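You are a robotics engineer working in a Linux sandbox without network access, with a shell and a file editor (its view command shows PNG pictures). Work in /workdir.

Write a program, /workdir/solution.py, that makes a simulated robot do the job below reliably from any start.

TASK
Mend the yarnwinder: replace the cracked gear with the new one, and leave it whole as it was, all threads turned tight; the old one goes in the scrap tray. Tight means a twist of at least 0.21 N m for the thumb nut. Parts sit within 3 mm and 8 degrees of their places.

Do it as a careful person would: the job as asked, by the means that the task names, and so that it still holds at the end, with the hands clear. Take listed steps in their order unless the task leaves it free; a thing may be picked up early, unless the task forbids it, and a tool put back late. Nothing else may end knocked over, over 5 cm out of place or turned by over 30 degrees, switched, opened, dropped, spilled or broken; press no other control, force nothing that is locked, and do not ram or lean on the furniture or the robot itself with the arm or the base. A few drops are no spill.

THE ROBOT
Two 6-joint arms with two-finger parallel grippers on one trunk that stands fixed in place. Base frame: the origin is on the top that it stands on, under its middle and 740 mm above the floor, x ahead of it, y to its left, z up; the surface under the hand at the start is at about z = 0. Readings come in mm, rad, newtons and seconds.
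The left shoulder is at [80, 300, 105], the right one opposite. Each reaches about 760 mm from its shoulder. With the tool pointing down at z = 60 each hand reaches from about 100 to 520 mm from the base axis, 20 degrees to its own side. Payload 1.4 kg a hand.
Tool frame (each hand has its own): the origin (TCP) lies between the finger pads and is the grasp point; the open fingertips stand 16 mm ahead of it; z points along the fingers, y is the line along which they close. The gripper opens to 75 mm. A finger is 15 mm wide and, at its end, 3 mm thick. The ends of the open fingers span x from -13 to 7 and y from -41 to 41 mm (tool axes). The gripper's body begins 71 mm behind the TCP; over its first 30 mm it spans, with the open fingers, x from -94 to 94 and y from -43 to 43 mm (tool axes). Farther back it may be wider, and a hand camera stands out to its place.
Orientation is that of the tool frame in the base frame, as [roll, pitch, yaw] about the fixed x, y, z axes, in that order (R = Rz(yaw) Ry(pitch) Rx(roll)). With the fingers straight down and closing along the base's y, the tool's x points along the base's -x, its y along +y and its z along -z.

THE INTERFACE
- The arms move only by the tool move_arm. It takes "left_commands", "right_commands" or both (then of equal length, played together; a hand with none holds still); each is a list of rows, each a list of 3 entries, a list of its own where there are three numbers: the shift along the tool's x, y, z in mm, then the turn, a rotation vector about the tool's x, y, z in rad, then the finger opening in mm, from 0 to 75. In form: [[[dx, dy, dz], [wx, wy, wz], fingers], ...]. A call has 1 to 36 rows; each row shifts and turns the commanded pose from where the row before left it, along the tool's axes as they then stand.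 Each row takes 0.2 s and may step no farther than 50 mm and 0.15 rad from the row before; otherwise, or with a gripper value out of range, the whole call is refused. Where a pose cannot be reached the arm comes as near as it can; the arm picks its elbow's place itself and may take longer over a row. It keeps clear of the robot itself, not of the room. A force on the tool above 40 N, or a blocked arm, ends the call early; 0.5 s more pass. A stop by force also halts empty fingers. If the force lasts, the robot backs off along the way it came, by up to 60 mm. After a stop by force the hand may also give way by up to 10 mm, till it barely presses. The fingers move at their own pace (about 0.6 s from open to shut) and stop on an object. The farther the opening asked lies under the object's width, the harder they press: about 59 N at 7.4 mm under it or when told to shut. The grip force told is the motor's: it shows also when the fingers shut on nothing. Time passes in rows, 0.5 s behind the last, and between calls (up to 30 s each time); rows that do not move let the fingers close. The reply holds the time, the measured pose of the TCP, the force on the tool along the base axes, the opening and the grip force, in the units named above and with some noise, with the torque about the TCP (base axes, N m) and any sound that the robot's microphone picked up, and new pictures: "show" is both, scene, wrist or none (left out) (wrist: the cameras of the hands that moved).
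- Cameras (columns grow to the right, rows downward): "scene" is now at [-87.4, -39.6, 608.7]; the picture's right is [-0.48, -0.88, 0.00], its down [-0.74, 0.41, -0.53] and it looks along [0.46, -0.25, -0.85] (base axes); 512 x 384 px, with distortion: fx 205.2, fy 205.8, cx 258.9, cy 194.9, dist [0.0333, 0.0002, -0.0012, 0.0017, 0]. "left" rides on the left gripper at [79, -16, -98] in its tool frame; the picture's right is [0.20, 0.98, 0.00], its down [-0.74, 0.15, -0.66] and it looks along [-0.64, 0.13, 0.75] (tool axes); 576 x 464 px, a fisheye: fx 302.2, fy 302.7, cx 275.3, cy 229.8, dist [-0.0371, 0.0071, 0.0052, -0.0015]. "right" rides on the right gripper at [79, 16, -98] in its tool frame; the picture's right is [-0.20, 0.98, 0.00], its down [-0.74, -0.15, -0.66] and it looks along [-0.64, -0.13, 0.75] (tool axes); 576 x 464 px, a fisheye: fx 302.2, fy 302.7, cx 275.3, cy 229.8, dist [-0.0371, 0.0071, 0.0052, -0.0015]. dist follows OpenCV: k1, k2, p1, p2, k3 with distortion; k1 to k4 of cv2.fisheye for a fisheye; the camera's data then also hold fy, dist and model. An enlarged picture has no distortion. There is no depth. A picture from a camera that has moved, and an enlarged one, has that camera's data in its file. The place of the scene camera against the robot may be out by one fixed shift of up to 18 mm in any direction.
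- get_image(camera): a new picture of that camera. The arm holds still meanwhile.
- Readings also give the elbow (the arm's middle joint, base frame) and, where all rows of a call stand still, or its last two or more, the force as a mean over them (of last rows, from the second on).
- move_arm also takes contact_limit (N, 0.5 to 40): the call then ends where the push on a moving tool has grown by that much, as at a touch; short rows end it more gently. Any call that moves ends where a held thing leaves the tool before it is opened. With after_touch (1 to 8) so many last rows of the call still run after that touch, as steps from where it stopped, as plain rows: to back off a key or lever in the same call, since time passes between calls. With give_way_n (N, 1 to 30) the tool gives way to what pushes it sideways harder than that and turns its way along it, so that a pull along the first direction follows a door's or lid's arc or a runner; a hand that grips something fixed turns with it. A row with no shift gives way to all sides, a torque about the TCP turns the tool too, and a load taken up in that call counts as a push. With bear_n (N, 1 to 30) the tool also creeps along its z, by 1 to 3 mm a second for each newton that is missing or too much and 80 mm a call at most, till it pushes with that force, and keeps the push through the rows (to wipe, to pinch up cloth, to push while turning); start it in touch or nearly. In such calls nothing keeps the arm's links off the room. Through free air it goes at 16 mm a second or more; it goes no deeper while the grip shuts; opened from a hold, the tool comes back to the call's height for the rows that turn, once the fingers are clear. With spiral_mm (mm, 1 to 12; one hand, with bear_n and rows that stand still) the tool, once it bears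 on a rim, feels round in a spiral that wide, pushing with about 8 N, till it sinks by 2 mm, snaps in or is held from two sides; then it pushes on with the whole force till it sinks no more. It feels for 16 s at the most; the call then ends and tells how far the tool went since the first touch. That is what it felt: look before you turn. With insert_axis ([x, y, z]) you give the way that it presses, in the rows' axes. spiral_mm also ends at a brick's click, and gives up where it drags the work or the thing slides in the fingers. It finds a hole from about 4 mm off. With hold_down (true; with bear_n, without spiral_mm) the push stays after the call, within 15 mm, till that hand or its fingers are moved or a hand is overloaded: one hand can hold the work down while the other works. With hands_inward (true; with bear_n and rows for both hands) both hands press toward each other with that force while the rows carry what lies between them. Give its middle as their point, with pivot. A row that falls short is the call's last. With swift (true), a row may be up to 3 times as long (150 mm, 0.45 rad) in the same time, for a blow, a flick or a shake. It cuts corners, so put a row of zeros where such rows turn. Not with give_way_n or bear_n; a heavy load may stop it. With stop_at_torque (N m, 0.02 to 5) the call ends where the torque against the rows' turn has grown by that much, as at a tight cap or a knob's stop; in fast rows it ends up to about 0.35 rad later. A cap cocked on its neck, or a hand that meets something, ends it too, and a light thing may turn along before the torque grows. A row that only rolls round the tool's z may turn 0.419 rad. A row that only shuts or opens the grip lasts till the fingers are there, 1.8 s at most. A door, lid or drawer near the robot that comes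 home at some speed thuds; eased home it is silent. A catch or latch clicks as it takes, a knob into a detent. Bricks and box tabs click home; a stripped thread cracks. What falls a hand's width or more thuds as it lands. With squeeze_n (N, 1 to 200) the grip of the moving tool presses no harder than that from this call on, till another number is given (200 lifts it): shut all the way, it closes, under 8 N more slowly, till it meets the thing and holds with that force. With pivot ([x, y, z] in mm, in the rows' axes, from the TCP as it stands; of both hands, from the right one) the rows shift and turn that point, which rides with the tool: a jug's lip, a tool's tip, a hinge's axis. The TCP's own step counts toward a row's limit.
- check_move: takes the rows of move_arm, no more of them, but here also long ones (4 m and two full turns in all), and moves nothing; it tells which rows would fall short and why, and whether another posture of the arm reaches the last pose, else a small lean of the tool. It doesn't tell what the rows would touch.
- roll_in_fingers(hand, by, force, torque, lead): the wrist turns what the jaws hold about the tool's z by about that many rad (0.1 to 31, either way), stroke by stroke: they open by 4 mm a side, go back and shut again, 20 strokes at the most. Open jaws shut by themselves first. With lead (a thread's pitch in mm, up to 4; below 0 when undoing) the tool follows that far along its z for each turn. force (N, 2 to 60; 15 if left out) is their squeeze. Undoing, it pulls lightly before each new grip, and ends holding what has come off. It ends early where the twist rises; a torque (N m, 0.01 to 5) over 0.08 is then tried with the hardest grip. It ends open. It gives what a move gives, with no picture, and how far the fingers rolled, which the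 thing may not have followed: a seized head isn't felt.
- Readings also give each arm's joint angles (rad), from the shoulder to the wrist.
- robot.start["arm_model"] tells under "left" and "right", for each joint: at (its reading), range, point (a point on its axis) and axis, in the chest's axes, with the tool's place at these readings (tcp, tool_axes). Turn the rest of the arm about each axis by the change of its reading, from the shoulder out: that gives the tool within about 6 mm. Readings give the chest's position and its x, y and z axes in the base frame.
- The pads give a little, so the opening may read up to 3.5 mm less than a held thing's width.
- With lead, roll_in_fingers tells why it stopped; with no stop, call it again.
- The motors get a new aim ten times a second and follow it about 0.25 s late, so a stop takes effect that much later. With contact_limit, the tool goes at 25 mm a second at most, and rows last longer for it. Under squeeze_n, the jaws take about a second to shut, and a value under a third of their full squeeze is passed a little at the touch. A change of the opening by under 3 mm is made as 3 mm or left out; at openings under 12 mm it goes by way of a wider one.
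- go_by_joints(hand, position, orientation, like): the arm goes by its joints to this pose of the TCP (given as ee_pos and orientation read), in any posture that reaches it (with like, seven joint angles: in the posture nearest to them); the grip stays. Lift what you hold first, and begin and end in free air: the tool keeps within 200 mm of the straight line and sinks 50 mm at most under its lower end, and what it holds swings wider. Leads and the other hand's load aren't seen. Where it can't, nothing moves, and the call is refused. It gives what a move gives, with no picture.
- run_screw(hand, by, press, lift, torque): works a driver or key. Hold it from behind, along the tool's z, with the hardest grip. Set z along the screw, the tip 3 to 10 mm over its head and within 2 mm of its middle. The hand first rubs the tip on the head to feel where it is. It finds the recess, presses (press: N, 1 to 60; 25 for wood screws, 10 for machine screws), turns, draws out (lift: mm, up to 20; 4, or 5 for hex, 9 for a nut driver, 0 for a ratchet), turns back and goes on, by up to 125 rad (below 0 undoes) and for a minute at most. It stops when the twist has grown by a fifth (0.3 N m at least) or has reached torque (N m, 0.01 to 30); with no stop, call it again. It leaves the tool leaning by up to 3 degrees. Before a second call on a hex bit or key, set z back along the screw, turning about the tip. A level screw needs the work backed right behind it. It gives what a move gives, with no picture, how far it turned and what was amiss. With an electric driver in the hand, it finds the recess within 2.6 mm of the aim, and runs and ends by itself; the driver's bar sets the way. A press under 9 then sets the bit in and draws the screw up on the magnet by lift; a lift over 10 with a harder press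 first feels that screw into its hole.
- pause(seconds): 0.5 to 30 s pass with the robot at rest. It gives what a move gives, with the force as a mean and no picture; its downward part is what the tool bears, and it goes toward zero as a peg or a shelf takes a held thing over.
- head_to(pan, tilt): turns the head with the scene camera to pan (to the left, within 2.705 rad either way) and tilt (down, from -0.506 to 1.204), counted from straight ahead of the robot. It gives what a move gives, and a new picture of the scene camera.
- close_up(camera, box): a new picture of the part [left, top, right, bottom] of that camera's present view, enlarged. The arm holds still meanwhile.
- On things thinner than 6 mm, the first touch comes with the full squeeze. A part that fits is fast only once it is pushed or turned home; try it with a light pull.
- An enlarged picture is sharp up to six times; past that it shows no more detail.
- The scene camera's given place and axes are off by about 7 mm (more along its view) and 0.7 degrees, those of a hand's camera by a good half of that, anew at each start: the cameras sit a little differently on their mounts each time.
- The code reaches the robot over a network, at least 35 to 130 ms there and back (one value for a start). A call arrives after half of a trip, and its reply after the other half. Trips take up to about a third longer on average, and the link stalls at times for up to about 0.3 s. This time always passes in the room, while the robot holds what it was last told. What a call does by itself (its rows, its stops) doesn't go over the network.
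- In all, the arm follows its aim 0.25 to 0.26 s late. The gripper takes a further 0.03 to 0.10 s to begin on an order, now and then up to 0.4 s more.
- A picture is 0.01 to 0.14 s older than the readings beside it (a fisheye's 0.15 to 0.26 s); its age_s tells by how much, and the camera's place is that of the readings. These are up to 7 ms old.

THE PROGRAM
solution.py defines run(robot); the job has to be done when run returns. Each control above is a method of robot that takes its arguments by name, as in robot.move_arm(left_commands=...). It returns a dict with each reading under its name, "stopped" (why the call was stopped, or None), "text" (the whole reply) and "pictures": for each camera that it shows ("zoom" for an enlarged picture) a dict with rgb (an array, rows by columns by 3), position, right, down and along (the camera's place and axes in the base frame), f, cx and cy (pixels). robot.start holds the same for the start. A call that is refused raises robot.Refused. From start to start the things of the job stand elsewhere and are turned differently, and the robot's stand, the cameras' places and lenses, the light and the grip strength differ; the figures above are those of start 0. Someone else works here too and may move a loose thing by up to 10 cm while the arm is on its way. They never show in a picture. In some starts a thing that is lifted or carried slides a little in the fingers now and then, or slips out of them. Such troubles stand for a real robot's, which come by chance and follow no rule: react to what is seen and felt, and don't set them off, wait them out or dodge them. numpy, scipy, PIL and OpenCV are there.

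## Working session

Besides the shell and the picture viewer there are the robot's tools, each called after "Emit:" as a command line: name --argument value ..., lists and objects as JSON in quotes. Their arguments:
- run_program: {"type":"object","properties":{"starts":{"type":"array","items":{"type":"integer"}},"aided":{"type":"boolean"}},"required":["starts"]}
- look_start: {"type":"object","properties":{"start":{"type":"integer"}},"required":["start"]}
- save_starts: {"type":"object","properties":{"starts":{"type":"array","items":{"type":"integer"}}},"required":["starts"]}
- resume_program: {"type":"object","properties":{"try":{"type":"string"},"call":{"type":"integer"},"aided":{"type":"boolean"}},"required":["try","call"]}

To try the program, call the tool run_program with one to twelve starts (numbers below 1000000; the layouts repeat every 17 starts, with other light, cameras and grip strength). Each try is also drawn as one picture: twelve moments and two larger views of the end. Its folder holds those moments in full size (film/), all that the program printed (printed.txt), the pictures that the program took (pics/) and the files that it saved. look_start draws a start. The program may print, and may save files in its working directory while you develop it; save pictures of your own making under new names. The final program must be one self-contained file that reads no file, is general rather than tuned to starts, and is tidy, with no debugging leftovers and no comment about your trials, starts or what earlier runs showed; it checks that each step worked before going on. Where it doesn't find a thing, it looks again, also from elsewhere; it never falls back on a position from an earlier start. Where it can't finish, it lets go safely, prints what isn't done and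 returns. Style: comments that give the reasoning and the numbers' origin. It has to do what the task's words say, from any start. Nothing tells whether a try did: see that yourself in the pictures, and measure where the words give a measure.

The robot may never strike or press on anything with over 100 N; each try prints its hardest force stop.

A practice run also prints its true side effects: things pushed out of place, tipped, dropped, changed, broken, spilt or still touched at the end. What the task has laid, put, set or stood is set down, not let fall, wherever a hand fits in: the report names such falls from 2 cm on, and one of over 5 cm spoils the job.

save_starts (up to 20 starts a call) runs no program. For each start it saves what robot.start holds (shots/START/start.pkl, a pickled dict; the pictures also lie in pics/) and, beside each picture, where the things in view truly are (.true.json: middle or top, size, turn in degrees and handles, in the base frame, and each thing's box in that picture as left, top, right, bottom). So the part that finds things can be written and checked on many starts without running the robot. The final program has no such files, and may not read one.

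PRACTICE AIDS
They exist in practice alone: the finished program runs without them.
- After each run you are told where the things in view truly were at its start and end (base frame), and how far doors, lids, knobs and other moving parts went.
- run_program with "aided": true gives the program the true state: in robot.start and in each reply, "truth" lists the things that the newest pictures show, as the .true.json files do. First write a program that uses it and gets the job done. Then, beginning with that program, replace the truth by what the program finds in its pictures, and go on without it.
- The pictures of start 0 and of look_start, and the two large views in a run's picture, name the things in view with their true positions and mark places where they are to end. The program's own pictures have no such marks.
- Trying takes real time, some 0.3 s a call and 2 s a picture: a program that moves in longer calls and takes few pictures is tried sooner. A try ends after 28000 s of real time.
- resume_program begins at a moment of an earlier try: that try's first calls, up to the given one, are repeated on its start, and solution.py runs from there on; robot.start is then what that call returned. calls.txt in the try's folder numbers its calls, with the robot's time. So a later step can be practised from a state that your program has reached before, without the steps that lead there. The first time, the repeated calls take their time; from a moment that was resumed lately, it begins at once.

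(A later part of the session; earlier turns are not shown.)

```bash
cd /workdir && cat src/a_geom.py src/b_shape.py
```

```text
from functools import cached_property

import cv2
import numpy as np
from scipy.linalg import cho_factor, cho_solve
from scipy.ndimage import gaussian_filter1d
from scipy.sparse.csgraph import dijkstra
from scipy.spatial import ConvexHull
from scipy.spatial.transform import Rotation

# Lengths are in mm, angles in rad; a pose is a 4 x 4 matrix.
DEG = np.pi / 180
UP = np.array([0.0, 0.0, 1.0])


def pose(p=(0, 0, 0), turn=(0, 0, 0)):
    """The pose at p, turned by a rotation vector."""
    T = np.eye(4)
    T[:3, :3] = cv2.Rodrigues(np.array(turn, float))[0]
    T[:3, 3] = p
    return T


def upright(x=0.0, y=0.0, z=0.0, yaw=0.0):
    return pose((x, y, z), (0, 0, yaw))


def inv(T):
    U = np.eye(4)
    U[:3, :3] = T[:3, :3].T
    U[:3, 3] = -T[:3, :3].T @ T[:3, 3]
    return U


def carry(T, points):
    return np.asarray(points, float) @ T[:3, :3].T + T[:3, 3]


def rotvec(R):
    return Rotation.from_matrix(R[:3, :3]).as_rotvec()


def nudged(T, step):
    """T shifted by step[:3] and turned about its own origin by step[3:], both in the outer frame."""
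    U = pose(T[:3, 3] + step[:3], step[3:6])
    U[:3, :3] = U[:3, :3] @ T[:3, :3]
    return U


def gap(A, B):
    """The step that nudges B into A."""
    return np.r_[A[:3, 3] - B[:3, 3], rotvec(A[:3, :3] @ B[:3, :3].T)]


def raised(T, height):
    return pose((0, 0, height)) @ T


def poses_of(steps):
    T = np.tile(np.eye(4), (len(steps), 1, 1))
    T[:, :3, :3], T[:, :3, 3] = Rotation.from_rotvec(steps[:, 3:]).as_matrix(), steps[:, :3]
    return T


def nudged_all(poses, steps):
    """As nudged, for many poses, many steps or both."""
    moves = poses_of(np.atleast_2d(steps))
    T = moves @ poses
    T[:, :3, 3] = poses[..., :3, 3] + moves[:, :3, 3]
    return T


def unit(v):
    return v / np.maximum(np.linalg.norm(v, axis=-1, keepdims=True), 1e-9)


def wrap(angle, period=2 * np.pi):
    return (angle + period / 2) % period - period / 2


def yaw_of(T):
    return np.arctan2(T[1, 0] - T[0, 1], T[0, 0] + T[1, 1])


def tilt_of(T):
    return np.arccos(np.clip(T[2, 2], -1, 1))


def level(T, z=0.0):
    """The upright pose at height z that lies under T."""
    return upright(*T[:2, 3], z, yaw_of(T))


class Picture:
    """A picture with its lens, and the camera's pose as the robot reads it."""

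    def __init__(self, data):
        self.rgb = np.asarray(data["rgb"], np.float32)
        self.size = np.array(self.rgb.shape[1::-1])
        self.f = np.array([data["f"], data.get("fy", data["f"])])
        self.centre = np.array([data["cx"], data["cy"]])
        self.model = data.get("model")
        self.dist = np.array(data.get("dist", np.zeros(5)), float)
        u, _, v = np.linalg.svd(np.array([data["right"], data["down"], data["along"]], float).T)
        self.read = pose(data["position"])
        self.read[:3, :3] = u @ v
        self.blurred = {}

    def project(self, P):
        """Pixels of points in the camera's frame."""
        k = self.dist
        if self.model == "fisheye":
            r = np.maximum(np.hypot(P[..., 0], P[..., 1]), 1e-9)
            a = np.minimum(np.arctan2(r, P[..., 2]), 1.3)
            a2 = a * a
            xy = P[..., :2] * (a * (1 + a2 * (k[0] + a2 * (k[1] + a2 * (k[2] + a2 * k[3])))) / r)[..., None]
        else:
            xy = P[..., :2] / np.maximum(P[..., 2:], 1e-3)
            if self.model:
                x, y = xy[..., 0], xy[..., 1]
                r2 = x * x + y * y
                g = 1 + r2 * (k[0] + r2 * (k[1] + r2 * k[4]))
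                xy = np.stack([x * g + 2 * k[2] * x * y + k[3] * (r2 + 2 * x * x),
                               y * g + k[2] * (r2 + 2 * y * y) + 2 * k[3] * x * y], -1)
        return xy * self.f + self.centre

    def rays(self, pixels):
        """Unit rays in the camera's frame."""
        xy = ((np.asarray(pixels, float) - self.centre) / self.f).reshape(-1, 1, 2)
        if self.model == "fisheye":
            xy = cv2.fisheye.undistortPoints(xy, np.eye(3), self.dist)
        elif self.model:
            xy = cv2.undistortPoints(xy, np.eye(3), self.dist)
        return unit(np.c_[xy.reshape(-1, 2), np.ones(len(xy))])

    def shows(self, P, margin=4):
        """Which points lie in the picture; a fisheye's is black beyond 62 degrees."""
        px = self.project(P)
        inside = ((px > margin) & (px < self.size - 1 - margin)).all(-1)
        return inside & (unit(P)[..., 2] > np.cos(60 * DEG))

    def box_round(self, P, margin, least, most):
        """A square in the picture round these points, from least to most pixels out from its middle."""
        px = np.clip(self.project(P), 0, self.size)
        half = np.clip(np.ptp(px, axis=0).max() / 2 + margin, least, most)
        middle = np.clip((px.min(0) + px.max(0)) / 2, half, self.size - half)
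        return [*(middle - half), *(middle + half)]

    def at(self, pixels, image=None):
        pixels = np.asarray(pixels, np.float32)
        flat = pixels.reshape(len(pixels), -1, 2)
        out = cv2.remap(self.rgb if image is None else image, flat, None, cv2.INTER_LINEAR,
                        borderMode=cv2.BORDER_REPLICATE)
        return out.reshape(pixels.shape[:-1] + (-1,))

    def slopes(self, blur):
        """Slopes of the blurred log colour, along the rows and down the columns."""
        if blur not in self.blurred:
            image = cv2.GaussianBlur(np.log(self.rgb + DARK), (0, 0), blur)
            self.blurred[blur] = np.gradient(image, axis=1), np.gradient(image, axis=0)
        return self.blurred[blur]


# ---------------------------------------------------------------- shapes

# Typical RGB of each material. Only their ratios are used, so light and colour cast drop out.
COLOURS = {
    "table": (160, 156, 140), "beech": (172, 138, 76), "walnut": (105, 68, 44), "steel": (135, 128, 115),
    "brass": (150, 105, 22), "red": (135, 36, 30), "knob": (170, 135, 78), "green": (66, 130, 70),
    "blue": (38, 72, 112), "black": (52, 50, 46), "ochre": (135, 108, 36), "orange": (180, 72, 18),
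    "slate": (76, 79, 76), "finger": (48, 46, 42),
}
MATERIALS = list(COLOURS)
# Log colour as two hue axes and brightness; shading changes brightness, so that counts less.
HUE_AXES = np.array([[0.707, -0.707, 0], [0.408, 0.408, -0.816], [0.2, 0.2, 0.2]])
DARK = 12.0  # added before the logarithm, to keep the grain of dark pixels down
TONES = np.log(np.array([COLOURS[m] for m in MATERIALS]) + DARK) @ HUE_AXES.T


def turned(profile, x=0.0, y=0.0, sides=32, phase=0.0):
    """Corners of a convex lathe shape with the profile [(radius, z), ...]."""
    a = phase + np.arange(sides) * 2 * np.pi / sides
    return np.vstack([np.c_[x + r * np.cos(a), y + r * np.sin(a), np.full(sides, z)] for r, z in profile])


def block(x0, x1, y0, y1, z0, z1, bevel=0.0):
    """Corners of a box with bevelled edges."""
    out = []
    for sx, sy, sz in np.ndindex(2, 2, 2):
        corner = np.array([(x0, x1)[sx], (y0, y1)[sy], (z0, z1)[sz]], float)
        inward = bevel * (1 - 2 * np.array([sx, sy, sz]))
        out += [corner + inward * keep for keep in 1 - np.eye(3)]
    return np.array(out)


def teeth(count, sections, phase=0.0):
    """One convex piece a tooth, from its corners (radius, half width, z)."""
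    one = [(r, side * w, z) for r, w, z in sections for side in (1, -1)]
    return [carry(upright(yaw=phase + 2 * np.pi * i / count), one) for i in range(count)]


def skin(corners, spacing):
    """Points all over a convex piece, about `spacing` apart."""
    hull = ConvexHull(corners)
    points = [hull.points[hull.vertices]]
    for a, b, c in hull.points[hull.simplices]:
        n = int(2 * np.ptp([a, b, c], axis=0).max() / spacing) + 1
        i, j = np.triu_indices(n + 1)
        points.append(a + np.outer(i, b - a) / n + np.outer(n - j, c - a) / n)
    points = np.vstack(points)
    return points[np.unique(np.round(points / spacing), axis=0, return_index=True)[1]]


def solid(corners):
    """The upright cylinder or the box round a piece: middle, half sizes and rounding of the corners."""
    middle, half = (corners.max(0) + corners.min(0)) / 2, np.ptp(corners, axis=0) / 2
    radius = np.hypot(*(corners - middle)[:, :2].T).max()
    if radius < 1.16 * half[:2].min():
        return middle, np.array([0, 0, half[2]]), radius
    return middle, half, 0.0


class Shape:
    """A rigid thing made of convex pieces, with sample points along its edges.

    pieces: [(corners, material, trust)]; trust weighs the piece's edges, 0 lets it only hide things.
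    bores: [(x, y, radius)], upright holes through a flat shape.
    bulk: coarser pieces to keep clear of, where the true ones are many.
    """

    def __init__(self, pieces, bores=(), bulk=None, spacing=2.0):
        self.bulk = bulk or [piece[0] for piece in pieces]
        self.solids = [solid(corners) for corners in self.bulk]
        self.planes, self.material, balls, rows = [], [], [], []
        for corners, material, trust in pieces:
            hull = ConvexHull(corners)
            self.planes.append(np.unique(hull.equations.round(5), axis=0))
            self.material.append(MATERIALS.index(material))
            middle = (corners.max(0) + corners.min(0)) / 2
            balls.append(np.r_[middle, np.linalg.norm(corners - middle, axis=1).max()])
            if trust:
                rows += self._edge_rows(hull, spacing, trust)
        self.corners = np.vstack([piece[0] for piece in pieces])
        self.balls, self.bores, self.height = np.array(balls), bores, self.corners[:, 2].max()
        for x, y, radius in bores:
            for a in np.linspace(0, 2 * np.pi, int(4 * np.pi * radius / spacing), endpoint=False):
                c, s = np.cos(a), np.sin(a)
                rows += [[x + radius * c, y + radius * s, z, -s, c, 0, *face, -c, -s, 0, 1, 1]
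                         for z, face in ((self.height, UP), (0, -UP))]
        rows = np.array(rows).reshape(-1, 14)
        self.point, self.tangent, self.face_a, self.face_b = np.split(rows[:, :12], 4, axis=1)
        self.sharp, self.trust = rows[:, 12] > 0, rows[:, 13]

    @staticmethod
    def _edge_rows(hull, spacing, trust):
        rows, normal = [], hull.equations[:, :3]
        for i, (corners, neighbours) in enumerate(zip(hull.simplices, hull.neighbors)):
            for k, j in enumerate(neighbours):
                bend = normal[i] @ normal[j]
                if j < i or bend > 0.99999:
                    continue
                a, b = hull.points[np.delete(corners, k)]
                length = np.linalg.norm(b - a)
                n = max(1, round(length / spacing))
                weight = trust * min(1.0, length / n / spacing)
                rows += [[*(a + (b - a) * (m + 0.5) / n), *((b - a) / length), *normal[i], *normal[j],
                          bend < 0.8, weight] for m in range(n)]
        return rows

    @cached_property
    def skin(self):
        return np.vstack([skin(corners, 8.0) for corners in self.bulk])

    @cached_property
    def footprint(self):
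        """Points of the shape's shadow from above, 3 mm over its foot."""
        points = np.c_[self.skin[:, :2], np.full(len(self.skin), 3)]
        return points[np.unique(np.round(points / 18), axis=0, return_index=True)[1]]

    def distance(self, points):
        """Signed distance of points (..., 3) from the bulk."""
        nearest = np.full(points.shape[:-1], np.inf)
        for middle, half, rounding in self.solids:
            x, y, z = np.moveaxis(np.abs(points - middle) - half, -1, 0)
            side = np.hypot(np.maximum(x, 0), np.maximum(y, 0)) + np.minimum(np.maximum(x, y), 0) - rounding
            distance = np.hypot(np.maximum(side, 0), np.maximum(z, 0)) + np.minimum(np.maximum(side, z), 0)
            nearest = np.minimum(nearest, distance)
        return nearest

    def cast(self, origin, rays):
        """Distance to the first piece along each ray (inf for none), and its material."""
        depth, material = np.full(len(rays), np.inf), np.zeros(len(rays), int)
        to = self.balls[:, :3] - origin
        near = (to * to).sum(1) - (rays @ to.T) ** 2 < self.balls[:, 3] ** 2
        for k in np.flatnonzero(near.any(0)):
            i, planes = np.flatnonzero(near[:, k]), self.planes[k]
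            slope = rays[i] @ planes[:, :3].T
            t = -(planes[:, :3] @ origin + planes[:, 3]) / np.where(slope == 0, 1e-12, slope)
            enter, leave = np.where(slope < 0, t, -np.inf).max(1), np.where(slope < 0, np.inf, t).min(1)
            hit = (enter < leave) & (enter > 0) & (enter < depth[i])
            depth[i[hit]], material[i[hit]] = enter[hit], self.material[k]
        for x, y, radius in self.bores:
            t = (np.array([[self.height], [0]]) - origin[2]) / np.minimum(rays[:, 2], -1e-6)
            enters, leaves = np.linalg.norm(origin[:2] - (x, y) + t[..., None] * rays[:, :2], axis=2) < radius + 0.1
            depth[enters] = np.where(leaves, np.inf, t[1])[enters]
        return depth, material


def cast(things, rays):
    """Casts rays from the camera at things, a list of (shape, pose in the camera's frame).

    Gives depth, material and the index of the thing hit; whatever is not modelled counts as table.
    """
    depth, material, owner = np.full(len(rays), np.inf), np.zeros(len(rays), int), np.full(len(rays), -1)
    for k, (shape, T) in enumerate(things):
        d, m = shape.cast(inv(T)[:3, 3], rays @ T[:3, :3])
        closer = d < depth
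        depth[closer], material[closer], owner[closer] = d[closer], m[closer], k
    return depth, material, owner


class Outline:
    """The edges that a picture should show of things[k], with the change of colour across each."""

    def __init__(self, picture, things, k, creases=True, most=700):
        shape, T = things[k]
        self.picture = picture
        sight = shape.point - inv(T)[:3, 3]
        a, b = (sight * shape.face_a).sum(1) < 0, (sight * shape.face_b).sum(1) < 0
        i = np.flatnonzero((a != b) | (a & b & shape.sharp & creases))
        i = i[picture.shows(carry(T, shape.point[i]))]
        thinning = max(1.0, len(i) / most)
        i = i[np.arange(0, len(i) - 0.5, thinning).astype(int)]
        P, tangent = carry(T, shape.point[i]), shape.tangent[i] @ T[:3, :3].T
        across = np.cross(unit(P), tangent)
        foreshortening = np.linalg.norm(across, axis=1)
        across = unit(across)
        # Rays 0.8 mm to either side of an edge tell what meets there.
        depth, material, _ = cast(things, unit(np.vstack([P, P - 0.8 * across, P + 0.8 * across])))
        depth, material = depth.reshape(3, -1) - np.linalg.norm(P, axis=1), material.reshape(3, -1)
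        change = TONES[material[2]] - TONES[material[1]]
        coloured = np.linalg.norm(change, axis=1) > 0.15
        seen = (depth[0] > -0.7) & (depth[1:].min(0) > -8) & (foreshortening > 0.3) & (coloured | creases)
        self.point, self.across = shape.point[i][seen], across[seen] @ T[:3, :3]
        self.outward = np.where(depth[2] > depth[1], 1.0, -1.0)[seen]
        self.change, self.coloured = unit(change[seen]), coloured[seen]
        self.weight = (thinning * shape.trust[i] * foreshortening * np.where(coloured, 1.0, 0.3))[seen]

    def pixels(self, T):
        """Each edge point's pixel, its unit normal there, and the pixels per mm across it."""
        px = self.picture.project(carry(T, self.point))
        step = self.picture.project(carry(T, self.point + 0.1 * self.across)) - px
        return px, unit(step), np.linalg.norm(step, axis=1) * 10

    def response(self, slope):
        """How well slopes of log colour (edge, ..., 3) agree with the expected edges."""
        slope = slope @ HUE_AXES.T
        shape = (-1,) + (1,) * (slope.ndim - 2)
        along = (slope * self.change.reshape(shape + (3,))).sum(-1)
        return np.where(self.coloured.reshape(shape), along, np.abs(slope[..., 2]))

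    def shift(self, T, U):
        """How many pixels each edge moves across itself when the thing goes from T to U."""
        px, normal, _ = self.pixels(T)
        return ((self.picture.project(carry(U, self.point)) - px) * normal).sum(1)

    def agreement(self, poses, blur, T):
        """For many poses of the thing near T at once: the summed edge strength under the outline."""
        normal = self.pixels(T)[1]
        P = np.einsum("kij,nj->nki", poses[:, :3, :3], self.point) + poses[:, :3, 3]
        px = self.picture.project(P)
        du, dv = (self.picture.at(px, image) for image in self.picture.slopes(blur))
        r = self.response(du * normal[:, None, :1] + dv * normal[:, None, 1:])
        return self.weight @ (np.tanh(r * blur / 0.12) * self.picture.shows(P))

    def match(self, T, reach):
        """Searches reach pixels to both sides of each edge; keeps where the best edge lies."""
        px, normal, self.scale = self.pixels(T)
        s = np.arange(-int(reach) - 3, int(reach) + 4)
        line = px[:, None] + s[:, None] * normal[:, None]
        side = normal[:, None, ::-1] * (1, -1)
        profile = sum(self.picture.at(line + k * side) for k in (-1, 0, 1)) / 3
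        slope = gaussian_filter1d(profile, 0.9, axis=1, order=1, mode="nearest")
        r = self.response(slope / (gaussian_filter1d(profile, 4, axis=1, mode="nearest") + DARK))
        peak = (r[:, 1:-1] >= r[:, :-2]) & (r[:, 1:-1] > r[:, 2:]) & (np.abs(s[1:-1]) <= reach + 0.5)
        j = 1 + (peak * np.maximum(r[:, 1:-1], 0) * np.exp(-0.5 * (s[1:-1] / (0.7 * reach)) ** 2)).argmax(1)
        n = np.arange(len(j))
        low, top, high = r[n, j - 1], r[n, j], r[n, j + 1]
        self.found = peak[n, j - 1] & (top > np.where(self.coloured, 0.025, 0.012))
        shift = s[j] + np.clip(0.5 * (low - high) / np.minimum(low - 2 * top + high, -1e-9), -1, 1)
        self.normal, self.target = normal, px + shift[:, None] * normal

    def misfit(self, T):
        """Distance in pixels from each edge point to the edge that match found for it."""
        return ((self.picture.project(carry(T, self.point)) - self.target) * self.normal).sum(1)
```

```bash
cd /workdir && cat src/c_fit.py src/d_parts.py
```

```text
# ---------------------------------------------------------------- fitting shapes to pictures

BLURS = (1.3, 2.0, 3.0, 4.5, 7.0)


def spread(shift, turn):
    """Covariance of a pose from its standard deviations (mm and degrees; one number or three)."""
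    return np.diag(np.r_[np.ones(3) * shift, np.ones(3) * turn * DEG] ** 2 + np.r_[[1e-6] * 3, [1e-10] * 3])


class Fit:
    """Moves a rigid group of things until its outline lies on the edges in pictures from one viewpoint.

    group and others are lists of (shape, pose in the camera's frame). The unknown is a step about the
    frame `about` (in the camera's frame too) whose prior has the covariance `doubt`.
    """

    def __init__(self, pictures, group, others, about, doubt, creases=False):
        self.pictures, self.group, self.others = pictures, group, others
        self.about, self.doubt, self.creases = about, doubt, creases
        self.step = np.zeros(6)
        self.information, self.pull = np.zeros((6, 6)), np.zeros(6)
        self.quality, self.length = 0.0, 0.0

    def motion(self, step=None):
        step = self.step if step is None else step
        return self.about @ pose(step[:3], step[3:]) @ inv(self.about)

    def outlines(self, picture, most):
        things = [(shape, self.motion() @ T) for shape, T in self.group] + self.others
        lines = [(Outline(picture, things, k, self.creases, most), T) for k, (_, T) in enumerate(self.group)]
        return [(line, T) for line, T in lines if len(line.point) > 1]

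    def search(self, count=500):
        """Draws steps from the prior, then ever nearer to the best ones, and tries them on ever sharper edges."""
        rng = np.random.default_rng(0)
        root = np.linalg.cholesky(self.doubt)
        steps, width = 1.2 * rng.standard_normal((2 * count, 6)) @ root.T, 1.0
        steps[0] = 0
        while True:
            lines = self.outlines(self.pictures[0], 120 // len(self.group) + 40)
            if not lines:
                return self
            weight = sum(line.weight.sum() for line, _ in lines)
            # How far, in pixels, this round's steps scatter the edges.
            scatter = width * np.sqrt(sum(line.weight @ line.shift(self.motion() @ T, self.motion(self.step + d) @ T) ** 2
                                          for line, T in lines for d in root.T) / weight)
            blur = BLURS[min(np.searchsorted(BLURS, scatter / 4), len(BLURS) - 1)]
            motions = self.about @ poses_of(steps) @ inv(self.about)
            score = sum(line.agreement(motions @ T, blur, self.motion() @ T) for line, T in lines) / weight
            best = steps[np.argsort(0.003 * (np.linalg.solve(root, steps.T) ** 2).sum(0) - score)[:count // 25]]
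            self.step = best[0]
            if scatter < 2.5:
                return self
            width *= 0.45
            steps = np.vstack([best, np.repeat(best, 25, 0) + width * rng.standard_normal((25 * len(best), 6)) @ root.T])

    def refine(self, reaches=(7, 5, 4, 3, 3)):
        """Robust least squares; reaches are the search ranges in pixels of the first picture."""
        prior = np.linalg.inv(self.doubt)
        for reach in reaches:
            lines = []
            for picture in self.pictures:
                wide = reach * max(1.0, picture.f[0] / self.pictures[0].f[0]) ** 0.75
                for line, T in self.outlines(picture, 500):
                    line.match(self.motion() @ T, wide)
                    lines.append((line, T, wide))
            if not lines:
                self.quality = self.length = 0.0
                return self
            scale = np.concatenate([line.scale for line, _, _ in lines])
            weight = np.concatenate([line.weight for line, _, _ in lines])
            found = np.concatenate([line.found for line, _, _ in lines])
            outward = np.concatenate([line.outward for line, _, _ in lines])
            outlier = np.concatenate([np.full(len(line.scale), wide / 2.5) for line, _, wide in lines])
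            # An edge is good to 0.4 px and the model to 0.2 mm; errors are alike over some five points.
            variance = 5 * (0.4 ** 2 + (0.2 * scale) ** 2)

            def misfit(step):
                motion = self.motion(step)
                return np.concatenate([line.misfit(motion @ T) for line, T, _ in lines])

            for _ in range(3):
                r = misfit(self.step)
                J = np.array([(misfit(self.step + d) - r) / d.sum() for d in np.diag([1e-2] * 3 + [1e-4] * 3)])
                w = weight * found / variance / (1 + (r / outlier) ** 2) ** 2
                # Blur and the model also make a whole outline some 0.3 mm too wide or narrow, which tells nothing.
                swell = 0.3 * scale * outward
                Jw = J * w - np.outer(J @ (w * swell), w * swell) / (1 + w @ swell ** 2)
                self.information = Jw @ J.T
                self.pull = self.information @ self.step - Jw @ r
                self.step = np.linalg.solve(self.information + prior, self.pull)
            good = weight * found * (np.abs(misfit(self.step)) < np.maximum(1.2, 0.7 * scale))
            self.length, self.quality = good.sum(), good.sum() / weight.sum()
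        return self

    def surprise(self):
        """The step's size in standard deviations of the prior."""
        return np.sqrt(self.step @ np.linalg.solve(self.doubt, self.step))


# ---------------------------------------------------------------- the winder and the hand

def finger(side):
    """One finger in the tool frame, shut; sections (z, near x, far x, inner y, near and far outer y)."""
    sections = [(15.2, 6.6, -5, 0, 2.7, 2), (-10.3, 6.3, -27.4, 0.5, 7.4, 4), (-54.4, 6.6, -48, 4, 25.5, 10)]
    a, b, c = ([(near, side * inner, z), (far, side * inner, z), (near, side * thick, z), (far, side * thin, z)]
               for z, near, far, inner, thick, thin in sections)
    return Shape([(np.array(a + b), "finger", 1), (np.array(b + c), "finger", 0.5)], spacing=1.0)


FINGERS = {1: finger(1), -1: finger(-1)}
PALM = Shape([(block(-70, 14, -45, 45, -90, -48), "finger", 0)])
# The body as the task gives it, the slab that carries the fingers, the camera, and the wrist on its roll axis.
BODY = np.vstack([skin(block(-94, 94, -43, 43, -101, -71), 14), skin(block(-85, 10, -43, 43, -71, -55), 10),
                  skin(block(60, 105, -40, 40, -135, -90), 20), skin(turned([(45, -100), (45, -230)], -44, 0, 12), 25)])


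def hand_skin(opening):
    return np.vstack([BODY] + [FINGERS[s].skin + (0, s * opening / 2, 0) for s in (1, -1)])


def wheel(material, count, root, z, phase=0.0):
    """A gear wheel of module 3, 10 mm thick from z up. Its teeth are pointed at both ends."""
    full, end = [(-0.5, 2.2), (3.4, 1.9), (6.2, 0.75)], [(-0.5, 1.2), (3.4, 0.8), (6.1, 0.15)]
    sections = [(root + r, w, z + h) for outline, heights in ((full, (1.4, 8.6)), (end, (0, 10)))
                for r, w in outline for h in heights]
    return [(piece, material, 1) for piece in [turned([(root, z), (root, z + 10)], sides=48)] + teeth(count, sections, phase)]


def shaft(material, radius, z):
    """A round hub from z up, and on it the hexagon of 16 mm that drives the crank or the cone."""
    return [(turned([(radius, z), (radius, 48.7), (radius - 1.2, 50)]), material, 1),
            (turned([(9.24, 50), (9.24, 62), (7.5, 64)], sides=6, phase=30 * DEG), material, 0.5)]


def big_gear(material):
    return Shape(wheel(material, 24, 32.3, 0) + shaft(material, 12, 10),
                 bulk=[turned([(38.5, 0), (38.5, 10)]), turned([(12, 10), (12, 50)]), turned([(9.3, 50), (9.3, 64)])])


# Each part stands on its foot at z = 0. In the winder's frame the bar runs along y and the crank points along -x.
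STUD_Y, GEAR_Y, PINION_Y = 125.0, 52.0, -45.4
PLATE = block(-52, 52, -150, 150, -0.4, 18, 1.75)
PINS = ([turned([(9, 18), (9, 56)], 0, y) for y in (STUD_Y, -STUD_Y)]
        + [turned([(3.9, foot), (3.9, top - 1.6), (2.9, top)], 0, y, 16)
           for y, foot, top in ((STUD_Y, 56, 86), (-STUD_Y, 56, 86), (GEAR_Y, 18, 94), (0, 18, 67.3))])
YARN_GUIDE = [turned([(1.5, 18), (1.5, 105)], 45, -86.7, 8),
              carry(pose((45, -86.7, 116), (0, 90 * DEG, 0)), turned([(11, -1.5), (11, 1.5)], sides=12))]
BASE = Shape([(PLATE, "beech", 1)]
             + [(turned([(3.8, 18), (3.8, 18.6), (2.3, 19.8)], x, y, 16), "steel", 1) for x in (38, -38) for y in (135, -135)]
             + [(turned([(9.1, 18), (9.1, 18.5)], 0, y), "brass", 0) for y in (GEAR_Y, 0)]
             + [(piece, "steel", 0.3) for piece in PINS] + [(piece, "steel", 0) for piece in YARN_GUIDE],
             bulk=[PLATE] + PINS + YARN_GUIDE)
BAR = Shape([(block(-21, 21, -143, 143, 0, 11, 0.4), "walnut", 1)],
            [(0, y, r) for y, r in ((STUD_Y, 4.7), (GEAR_Y, 12.8), (0, 4.7), (PINION_Y, 11), (-STUD_Y, 4.7))])
FLUTE = [(r - bevel, w, z) for r, w in ((14.8, 0.4), (13.5, 2.7)) for bevel, z in ((0.6, 5), (0, 5.6), (0, 14.4), (0.6, 15))]
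NUT = Shape([(piece, "brass", 1) for piece in teeth(16, FLUTE)]
            + [(turned([(13.5, 5), (13.5, 15)]), "brass", 0), (turned([(9, 0), (9, 5)]), "brass", 0)],
            bulk=[turned([(9, 0), (9, 5)]), turned([(14.8, 5), (14.8, 15)])], spacing=1.2)
CONE = Shape([(turned([(40, 0), (40, 3.4)], sides=48), "green", 1), (turned([(20.5, 3.4), (14.5, 82.3), (12.5, 84.3)]), "green", 1)])
CAP = Shape([(turned([(10.9, 0), (10.9, 11.8), (8.4, 14.6)]), "black", 1)], spacing=1.2)
CRANK = Shape([(turned([(15, 0), (15, 14)]), "red", 1), (block(-47.6, 0, -7.6, 7.6, 0, 7, 0.6), "red", 1),
               (turned([(7.9, 7), (7.9, 37.5), (5, 42.4)], -40.3, 0, 24), "knob", 1)])
OLD_GEAR, NEW_GEAR = big_gear("ochre"), big_gear("orange")
DOUBLE = Shape(wheel("blue", 20, 26.2, 12) + [(turned([(9.8, 22), (9.8, 35)]), "blue", 1), (turned([(15, 0), (15, 12)]), "blue", 0)],
               bulk=[turned([(17.4, 0), (17.4, 12)]), turned([(32.4, 12), (32.4, 22)]), turned([(9.8, 22), (9.8, 35)])])
PINION = Shape(wheel("black", 10, 11, 12, 18 * DEG) + shaft("black", 10.1, 0),
               bulk=[turned([(17.3, 12), (17.3, 22)]), turned([(10.1, 0), (10.1, 64)])])
POSTS = [turned([(7, 0), (7, 28)], x, y, 16) for x, y in ((-58, -68), (58, -68), (58, 68), (-58, 68))]
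TRAY = Shape([(np.vstack([POSTS[k - 1], POSTS[k]]), "slate", 1) for k in range(4)] + [(block(-58, 58, -68, 68, 0, 4), "slate", 0)],
             bulk=[block(-65, 65, -75, 75, 0, 4)] + [block(x - 2, x + 2, -75, 75, 0, 28) for x in (-63, 63)]
             + [block(-65, 65, y - 2, y + 2, 0, 28) for y in (-73, 73)])
LEAFLET = Shape([(block(0, 3, -210, 210, 0, 298), "table", 1)])
LEAN = pose(turn=(0, 27.5 * DEG, 0))
STAND = Shape([(turned([(55, 0), (55, 600)], 10, 0, 12), "finger", 0)]
              + [(block(28, 100, y - 103, y + 103, 0, 8), "finger", 0) for y in (300, -300)]
              + [(turned([(55, 0), (55, 170)], 65, y, 12), "finger", 0) for y in (300, -300)])
```

```bash
cd /workdir && cat src/e_arm.py src/f_plan.py
```

```text
# ---------------------------------------------------------------- one arm

class Chain:
    """An arm's kinematics from robot.start["arm_model"], for many postures at once."""

    def __init__(self, start, side):
        model = start["arm_model"][side]
        chest = pose(start["chest position"])
        chest[:3, :3] = np.array(start["chest axes"]).T
        self.real = np.flatnonzero(np.linalg.norm(model["axis"], axis=1) > 0.5)
        self.zero, self.range = np.array(model["at"])[self.real], np.array(model["range"])[self.real]
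        self.point = carry(chest, np.array(model["point"])[self.real])
        self.axis = unit(np.array(model["axis"])[self.real] @ chest[:3, :3].T)
        self.tool = pose(model["tcp"])
        self.tool[:3, :3] = Rotation.from_matrix(np.array(model["tool_axes"]).T).as_matrix()
        self.tool = chest @ self.tool

    def forward(self, q):
        """Tool poses, their Jacobians, and the pose of each link relative to the start."""
        T = np.tile(np.eye(4), (len(q), 1, 1))
        links, axes, points = [], [], []
        for i, (axis, point) in enumerate(zip(self.axis, self.point)):
            axes.append(T[:, :3, :3] @ axis)
            points.append(T[:, :3, :3] @ point + T[:, :3, 3])
            K, angle = np.cross(np.eye(3), axis), (q[:, i] - self.zero[i])[:, None, None]
            joint = np.tile(np.eye(4), (len(q), 1, 1))
            joint[:, :3, :3] += np.sin(angle) * K + (1 - np.cos(angle)) * (K @ K)
            joint[:, :3, 3] = point - joint[:, :3, :3] @ point
            T = T @ joint
            links.append(T)
        T = T @ self.tool
        axes, points = np.stack(axes, 1), np.stack(points, 1)
        J = np.concatenate([np.cross(axes, T[:, None, :3, 3] - points), axes], 2)
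        return T, J.transpose(0, 2, 1), links

    def solve(self, goals):
        """Joint angles for tool poses, and how far (rad) each posture is from its nearest joint limit."""
        goals = np.asarray(goals).reshape(-1, 4, 4)
        q = np.tile(self.zero, (len(goals), 1))
        wrist = goals[:, :3] @ inv(self.tool) @ np.r_[self.point[5], 1] - self.point[0]
        swing = np.arctan2(wrist[:, 1], wrist[:, 0])
        q[:, 0] = swing * self.axis[0, 2]
        q[:, 5] = wrap(np.arctan2(-goals[:, 0, 1], goals[:, 1, 1]) - swing) * np.sign(self.axis[5, 2])
        lever = np.array([1, 1, 1, 200, 200, 200.0])
        for _ in range(14):
            T, J, _ = self.forward(q)
            turn = Rotation.from_matrix(goals[:, :3, :3] @ T[:, :3, :3].transpose(0, 2, 1)).as_rotvec()
            error, J = np.c_[goals[:, :3, 3] - T[:, :3, 3], turn] * lever, J * lever[:, None]
            if np.abs(error).max() < 0.05:
                break
            Jt = J.transpose(0, 2, 1)
            step = np.linalg.solve(Jt @ J + 50 * np.eye(6), Jt @ error[..., None])[..., 0]
            q += step / np.maximum(1, np.abs(step).max(1, keepdims=True) / 0.5)
        room = np.minimum(q - self.range[:, 0], self.range[:, 1] - q)
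        # The arm is stretched straight at an elbow reading of 0.25 or so, and is of no use near there.
        room[:, 2] -= 0.4
        return q, np.where(np.abs(error).max(1) < 0.5, room.min(1), -1.0)


class Drift:
    """Learns where the tool truly is, against its reading, from sightings of the winder.

    The error is a Gaussian process over the joint angles: fixed errors of the arm's foot, links and
    joint zeros, a part that bends smoothly with the posture, and play, which fades as the arm travels.
    """

    def __init__(self, chain):
        self.chain = chain
        self.seen, self.errors, self.noise, self.gram = [], [], [], np.zeros((0, 0))

    def _describe(self, q, travel):
        (T,), (J,), links = self.chain.forward(q[None])

        def rigid(link, point, shift, turn):
            R, arm = link[:3, :3], T[:3, 3] - carry(link, point)
            columns = np.block([[R, np.cross(R.T, arm).T], [np.zeros((3, 3)), R]])
            return columns * np.r_[np.ones(3) * shift, np.ones(3) * turn * DEG]

        # The foot's share includes the error of the winder's place as the scene camera gave it.
        fixed = [rigid(np.eye(4), self.chain.point[0], (14, 14, 3), (0.7, 0.7, 1.0)), J * 2 * DEG]
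        fixed += [rigid(link[0], point, 1.0, 0.3) for link, point in zip(links, self.chain.point)]
        return q, travel, np.hstack(fixed), J * DEG

    @staticmethod
    def _kernel(many, one):
        q, travel, fixed, J = (np.array(column) for column in zip(*many))
        apart = (q - one[0]) ** 2
        bend = 1.5 ** 2 * np.exp(-0.5 * apart / 1.2 ** 2) + 0.5 ** 2 * np.exp(-0.5 * apart.sum(1, keepdims=True) / 0.8 ** 2)
        fade = np.exp(-np.abs(travel - one[1]) / 80)[:, None]
        K = fixed @ one[2].T + (J * (bend + 0.08 ** 2 * fade)[:, None]) @ one[3].T
        return (K + fade[..., None] * spread(0.2, 0.05)).reshape(-1, 6)

    def add(self, q, travel, error, noise):
        one = self._describe(q, travel)
        self.seen.append(one)
        self.errors.append(error)
        column = self._kernel(self.seen, one)
        column[-6:] += noise
        self.gram = np.block([[self.gram, column[:-6]], [column.T]])
        self.factor = cho_factor(self.gram)
        self.weights = cho_solve(self.factor, np.concatenate(self.errors))

    def error(self, q, travel):
        if not self.seen:
            return np.zeros(6)
        return self._kernel(self.seen, self._describe(q, travel)).T @ self.weights

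    def doubt(self, q, travel):
        one = self._describe(q, travel)
        own = self._kernel([one], one)
        if not self.seen:
            return own
        k = self._kernel(self.seen, one)
        return own - k.T @ cho_solve(self.factor, k)


def eased(rows):
    """Shares of a way that would take so many rows at full speed, starting and ending gently."""
    count = max(1, int(np.ceil(rows)) + 2 * (rows > 0.5))
    speed = np.minimum(1, np.minimum(np.arange(count) + 0.7, count - 0.5 - np.arange(count)) / 2)
    return np.cumsum(speed) / speed.sum()


class Arm:
    """Moves one hand in true coordinates. The robot does not tell its commanded pose, so that is tracked."""

    def __init__(self, robot, side):
        self.robot, self.side = robot, side
        self.chain = Chain(robot.start, side)
        self.drift = Drift(self.chain)
        self.travel, self.read = 0.0, None
        self.take(robot.start)
        self.command, self.opening = self.read.copy(), 75.0
        self.parked = False
        self.held, self.hold = None, None  # the part in the fingers, and its pose in the tool frame
        self.mount = inv(self.read) @ Picture(robot.start["pictures"][side]).read

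    def take(self, reply):
        """Keeps the readings of a reply."""
        self.reply = reply
        read = pose(reply[self.side + "_ee_pos"])
        read[:3, :3] = Rotation.from_euler("xyz", reply[self.side + "_orientation"]).as_matrix()
        if self.read is not None:
            self.travel += self.length(read, self.read)
        self.read = read
        self.q = np.array(reply[self.side + "_joint angles"])[self.chain.real]
        self.width = reply[self.side + "_width"]
        self.force = np.array(reply.get(self.side + "_mean force", reply[self.side + "_ft_force"]))
        self.moment = np.array(reply[self.side + "_moment"])

    @staticmethod
    def length(A, B):
        """A distance between poses that counts a turn at a lever of 100 mm."""
        return np.linalg.norm(gap(A, B) * [1, 1, 1, 100, 100, 100])

    def bearing(self, point):
        """The direction of a point from the arm's foot."""
        return np.arctan2(*(point - self.chain.point[0])[1::-1])

    @property
    def tool(self):
        """Where the tool truly is."""
        return nudged(self.read, self.drift.error(self.q, self.travel))

    def reading_for(self, T):
        """What the arm would read with its tool truly at T."""
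        read, travel = T, self.travel + self.length(T, self.tool)
        for _ in range(2):
            read = nudged(T, -self.drift.error(self.chain.solve(read)[0][0], travel))
        return read

    def send(self, commands, rest=2, **options):
        """Plays commanded poses (or a new opening) one a row, then still rows. False if the arm was stopped."""
        rows = []
        for T in list(commands) + [None] * rest:
            step = np.eye(4)
            if np.ndim(T):
                step, self.command = inv(self.command) @ T, pose(T[:3, 3], rotvec(T))
            elif T is not None:
                self.opening = T
            rows.append([step[:3, 3].tolist(), rotvec(step).tolist(), float(self.opening)])
        for i in range(0, len(rows), 36):
            self.take(self.robot.move_arm(**{self.side + "_commands": rows[i:i + 36]}, **options))
            if self.reply["stopped"] or "out of reach" in self.reply["text"]:
                self.command = self.read.copy()
                return False
        return True

    def glide(self, commands, pace=30.0, **options):
        """Runs to each commanded pose at `pace` mm a row, easing in and out so that no corner is cut."""
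        rows = []
        for start, end in zip([self.command] + commands, commands):
            step = gap(end, start)
            # A row may turn by 0.15 rad; 0.11 leaves room for the easing.
            rows += [nudged(start, step * share)
                     for share in eased(max(np.linalg.norm(step[:3]) / pace, np.linalg.norm(step[3:]) / 0.11))]
        return self.send(rows, **options)

    def go(self, poses, pace=30.0, **options):
        """Moves the tool through true poses in free air."""
        done = self.glide([self.reading_for(T) for T in poses], pace, **options)
        # What is left between command and reading is friction, which changes, and sag, which stays.
        self.command = nudged(self.command, 0.6 * gap(self.read, self.command))
        return done

    def offset(self, step):
        """The command for a true step from here; what friction or a touch holds back stays as it is."""
        goal = self.reading_for(nudged(self.tool, np.r_[step, np.zeros(6 - len(step))]))
        return nudged(self.command, gap(goal, self.reading_for(self.tool)))

    def shift(self, step, pace=10.0, **options):
        return self.glide([self.offset(step)], pace, **options)

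    def settle(self, T, within=0.6, tries=4):
        """Corrects the command until the tool lies at T; friction leaves it 1 to 2 mm off at first."""
        for _ in range(tries):
            error = gap(T, self.tool)
            if np.linalg.norm(error * [1, 1, 0.4, 0, 0, 0]) < within and np.linalg.norm(error[3:]) < 0.8 * DEG:
                return
            if not self.shift(error * [0.8, 0.8, 0.8, 0.5, 0.5, 0.5], rest=1):
                return

    def bear(self, force, commands=(), rest=2, **options):
        """Presses straight down with a force while the commands play."""
        self.send(commands, rest, bear_n=force, insert_axis=(-self.tool[2, :3]).tolist(), **options)
        self.command = self.read.copy()

    def grip(self, opening, **options):
        """A stop on force halts the fingers too, so they are asked again."""
        return any(self.send([opening], rest=2, **options) for _ in range(3))

    def picture(self, box=None):
        return snap(self.robot, self.side, box)

    def limbs(self):
        """The whole arm, rather too thick, as (shape, pose): this is what it may hide from the head's camera."""
        links, tool = self.chain.forward(self.q[None])[2], self.tool
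        joints = [carry(link[0], point) + (tool - self.read)[:3, 3] for link, point in zip(links, self.chain.point)]
        ends = [joints[0] * (1, 1, 0), *joints[1:5], carry(tool, (-44, 0, -90))]
        ball = turned([(30, -52), (60, 0), (30, 52)], sides=8)
        pieces = [np.vstack([a + ball, b + ball]) for a, b in zip(ends, ends[1:])]
        pieces += [carry(tool, block(-75, 15, -55, 55, -100, 18)), carry(tool, block(0, 110, -40, 40, -135, -80))]
        return Shape([(piece, "finger", 0) for piece in pieces]), np.eye(4)

    def hand_shapes(self):
        """The fingers and the palm in the hand camera's frame."""
        T = inv(self.mount)
        return [(FINGERS[s], T @ pose((0, s * self.width / 2, 0))) for s in (1, -1)] + [(PALM, T)]


def snap(robot, camera, box=None):
    if box is None:
        return Picture(robot.get_image(camera=camera)["pictures"][camera])
    return Picture(robot.close_up(camera=camera, box=[int(v) for v in box])["pictures"]["zoom"])


def hand_pose(point, yaw, pitch=0.0):
    """The tool pose with the middle of the fingertips at point, leaning its fingers forward by pitch."""
    return upright(*point, yaw) @ pose(turn=(0, np.pi - pitch, 0)) @ pose((-1, 0, -15.2))


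# ---------------------------------------------------------------- keeping clear

AMPLE = 30.0  # more room than this makes no difference
YAWS = np.arange(-180, 180, 10) * DEG


class Trouble(Exception):
    """A step went wrong; the text says how."""


class Thing:
    def __init__(self, name, shape, T):
        self.name, self.shape, self.pose = name, shape, T


def clearance(poses, points, things):
    """For each tool pose: the least distance from points that ride with the tool to the things."""
    P = points @ poses[:, :3, :3].transpose(0, 2, 1) + poses[:, None, :3, 3]
    room = np.full(len(poses), AMPLE)
    x, y, z = np.moveaxis(P, -1, 0)
    for thing in things:
        corners = carry(thing.pose, thing.shape.corners)
        low, high = corners.min(0) - AMPLE, corners.max(0) + AMPLE
        near = np.nonzero((z < high[2]) & (x > low[0]) & (x < high[0]) & (y > low[1]) & (y < high[1]))
        np.minimum.at(room, near[0], thing.shape.distance(carry(inv(thing.pose), P[near])))
    return room


def lowest(poses, points):
    return (poses[:, 2, :3] @ points.T).min(1) + poses[:, 2, 3]


def route(arm, goal, things, points, steady, count):
    """Corner poses of a clear way to the goal: the shortest of a lazily checked road map, with a fine for
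    tight places. With steady, the tool only turns about the vertical on the way. None if `count` poses give no way."""
    start, rng = arm.tool, np.random.default_rng(count)
    ends = np.array([start, goal])
    errors = [gap(start, arm.read), gap(goal, arm.reading_for(goal))]

    def judge(poses):
        """Room to the things and the table, and the joints' room (rad)."""
        apart = np.linalg.norm(poses[:, None, :3, 3] - ends[:, :3, 3], axis=2) + 1e-6
        joints = arm.chain.solve(nudged_all(poses, -(apart[:, ::-1] / apart.sum(1, keepdims=True)) @ errors))[1]
        return np.minimum(clearance(poses, points, things), lowest(poses, points)), joints

    climb = goal[2, 3] - start[2, 3]
    nodes = [raised(T, max(0, up) + height) for T, up in zip(ends, (climb, -climb)) for height in (1, 10, 25, 50, 90)]
    nodes += [raised(T, 20) for T in ends]
    foot = arm.chain.point[0]
    polar = np.array([(arm.bearing(p), np.hypot(*(p - foot)[:2])) for p in ends[:, :3, 3]])
    for k in range(count):
        # The other poses are strewn ever wider about the arc that the arm would swing along.
        T, share, width = ends[k % 2], rng.random() ** 2 * (1 if k % 2 == 0 else -1) % 1, k / count
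        bearing, reach = polar[0] + share * (polar[1] - polar[0])
        p = carry(upright(*foot, bearing), (reach, 0, 0)) + rng.normal(0, 15 + 90 * width, 3)
        p[2] = rng.uniform(ends[:, 2, 3].min(), 230)
        swing = wrap(arm.bearing(p) - arm.bearing(T[:3, 3])) + rng.normal(0, 0.5 * width)
        lean = pose(turn=(0, 0 if steady else -rng.uniform(0, 30) * DEG, 0))
        nodes.append(upright(*p, swing) @ pose(-T[:3, 3]) @ T @ lean)
    room, joints = judge(np.array(nodes))
    nodes = np.concatenate([ends, np.array(nodes)[(room > 10) & (joints > 0.05)]])
    room, joints = judge(ends)
    least_room, least_joints = min(6, room.min() - 1.5), min(0.02, joints.min() - 0.01)

    flat = np.c_[nodes[:, :3, 3], 70 * nodes[:, :3, :3].reshape(-1, 9)]
    length = np.linalg.norm(flat[:, None] - flat, axis=2)
    cost, checked = 1.4 * length + 60, np.zeros(length.shape, bool)
    for left in range(count + 30, -1, -1):
        # In the last round, only ways that are known to be clear are left.
        total, before = dijkstra(np.where(checked | (left > 0), cost, np.inf), indices=1, return_predecessors=True)
        if np.isinf(total[0]):
            return None
        path = [0]
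        while path[-1] != 1:
            path.append(before[path[-1]])
        fresh = [(a, b) for a, b in zip(path, path[1:]) if not checked[a, b]]
        if not fresh:
            return list(nodes[path[1:]])
        for a, b in fresh:
            shares = np.linspace(0, 1, int(length[a, b] / 8) + 2)
            room, joints = judge(nudged_all(nodes[a], np.outer(shares, gap(nodes[b], nodes[a]))))
            fine = 12 * (np.maximum(0, 1 - room / 22) ** 2).mean()
            clear = room.min() > least_room and joints.min() > least_joints
            cost[a, b] = cost[b, a] = length[a, b] * (1 + fine) + 60 if clear else np.inf
            checked[a, b] = checked[b, a] = True
```

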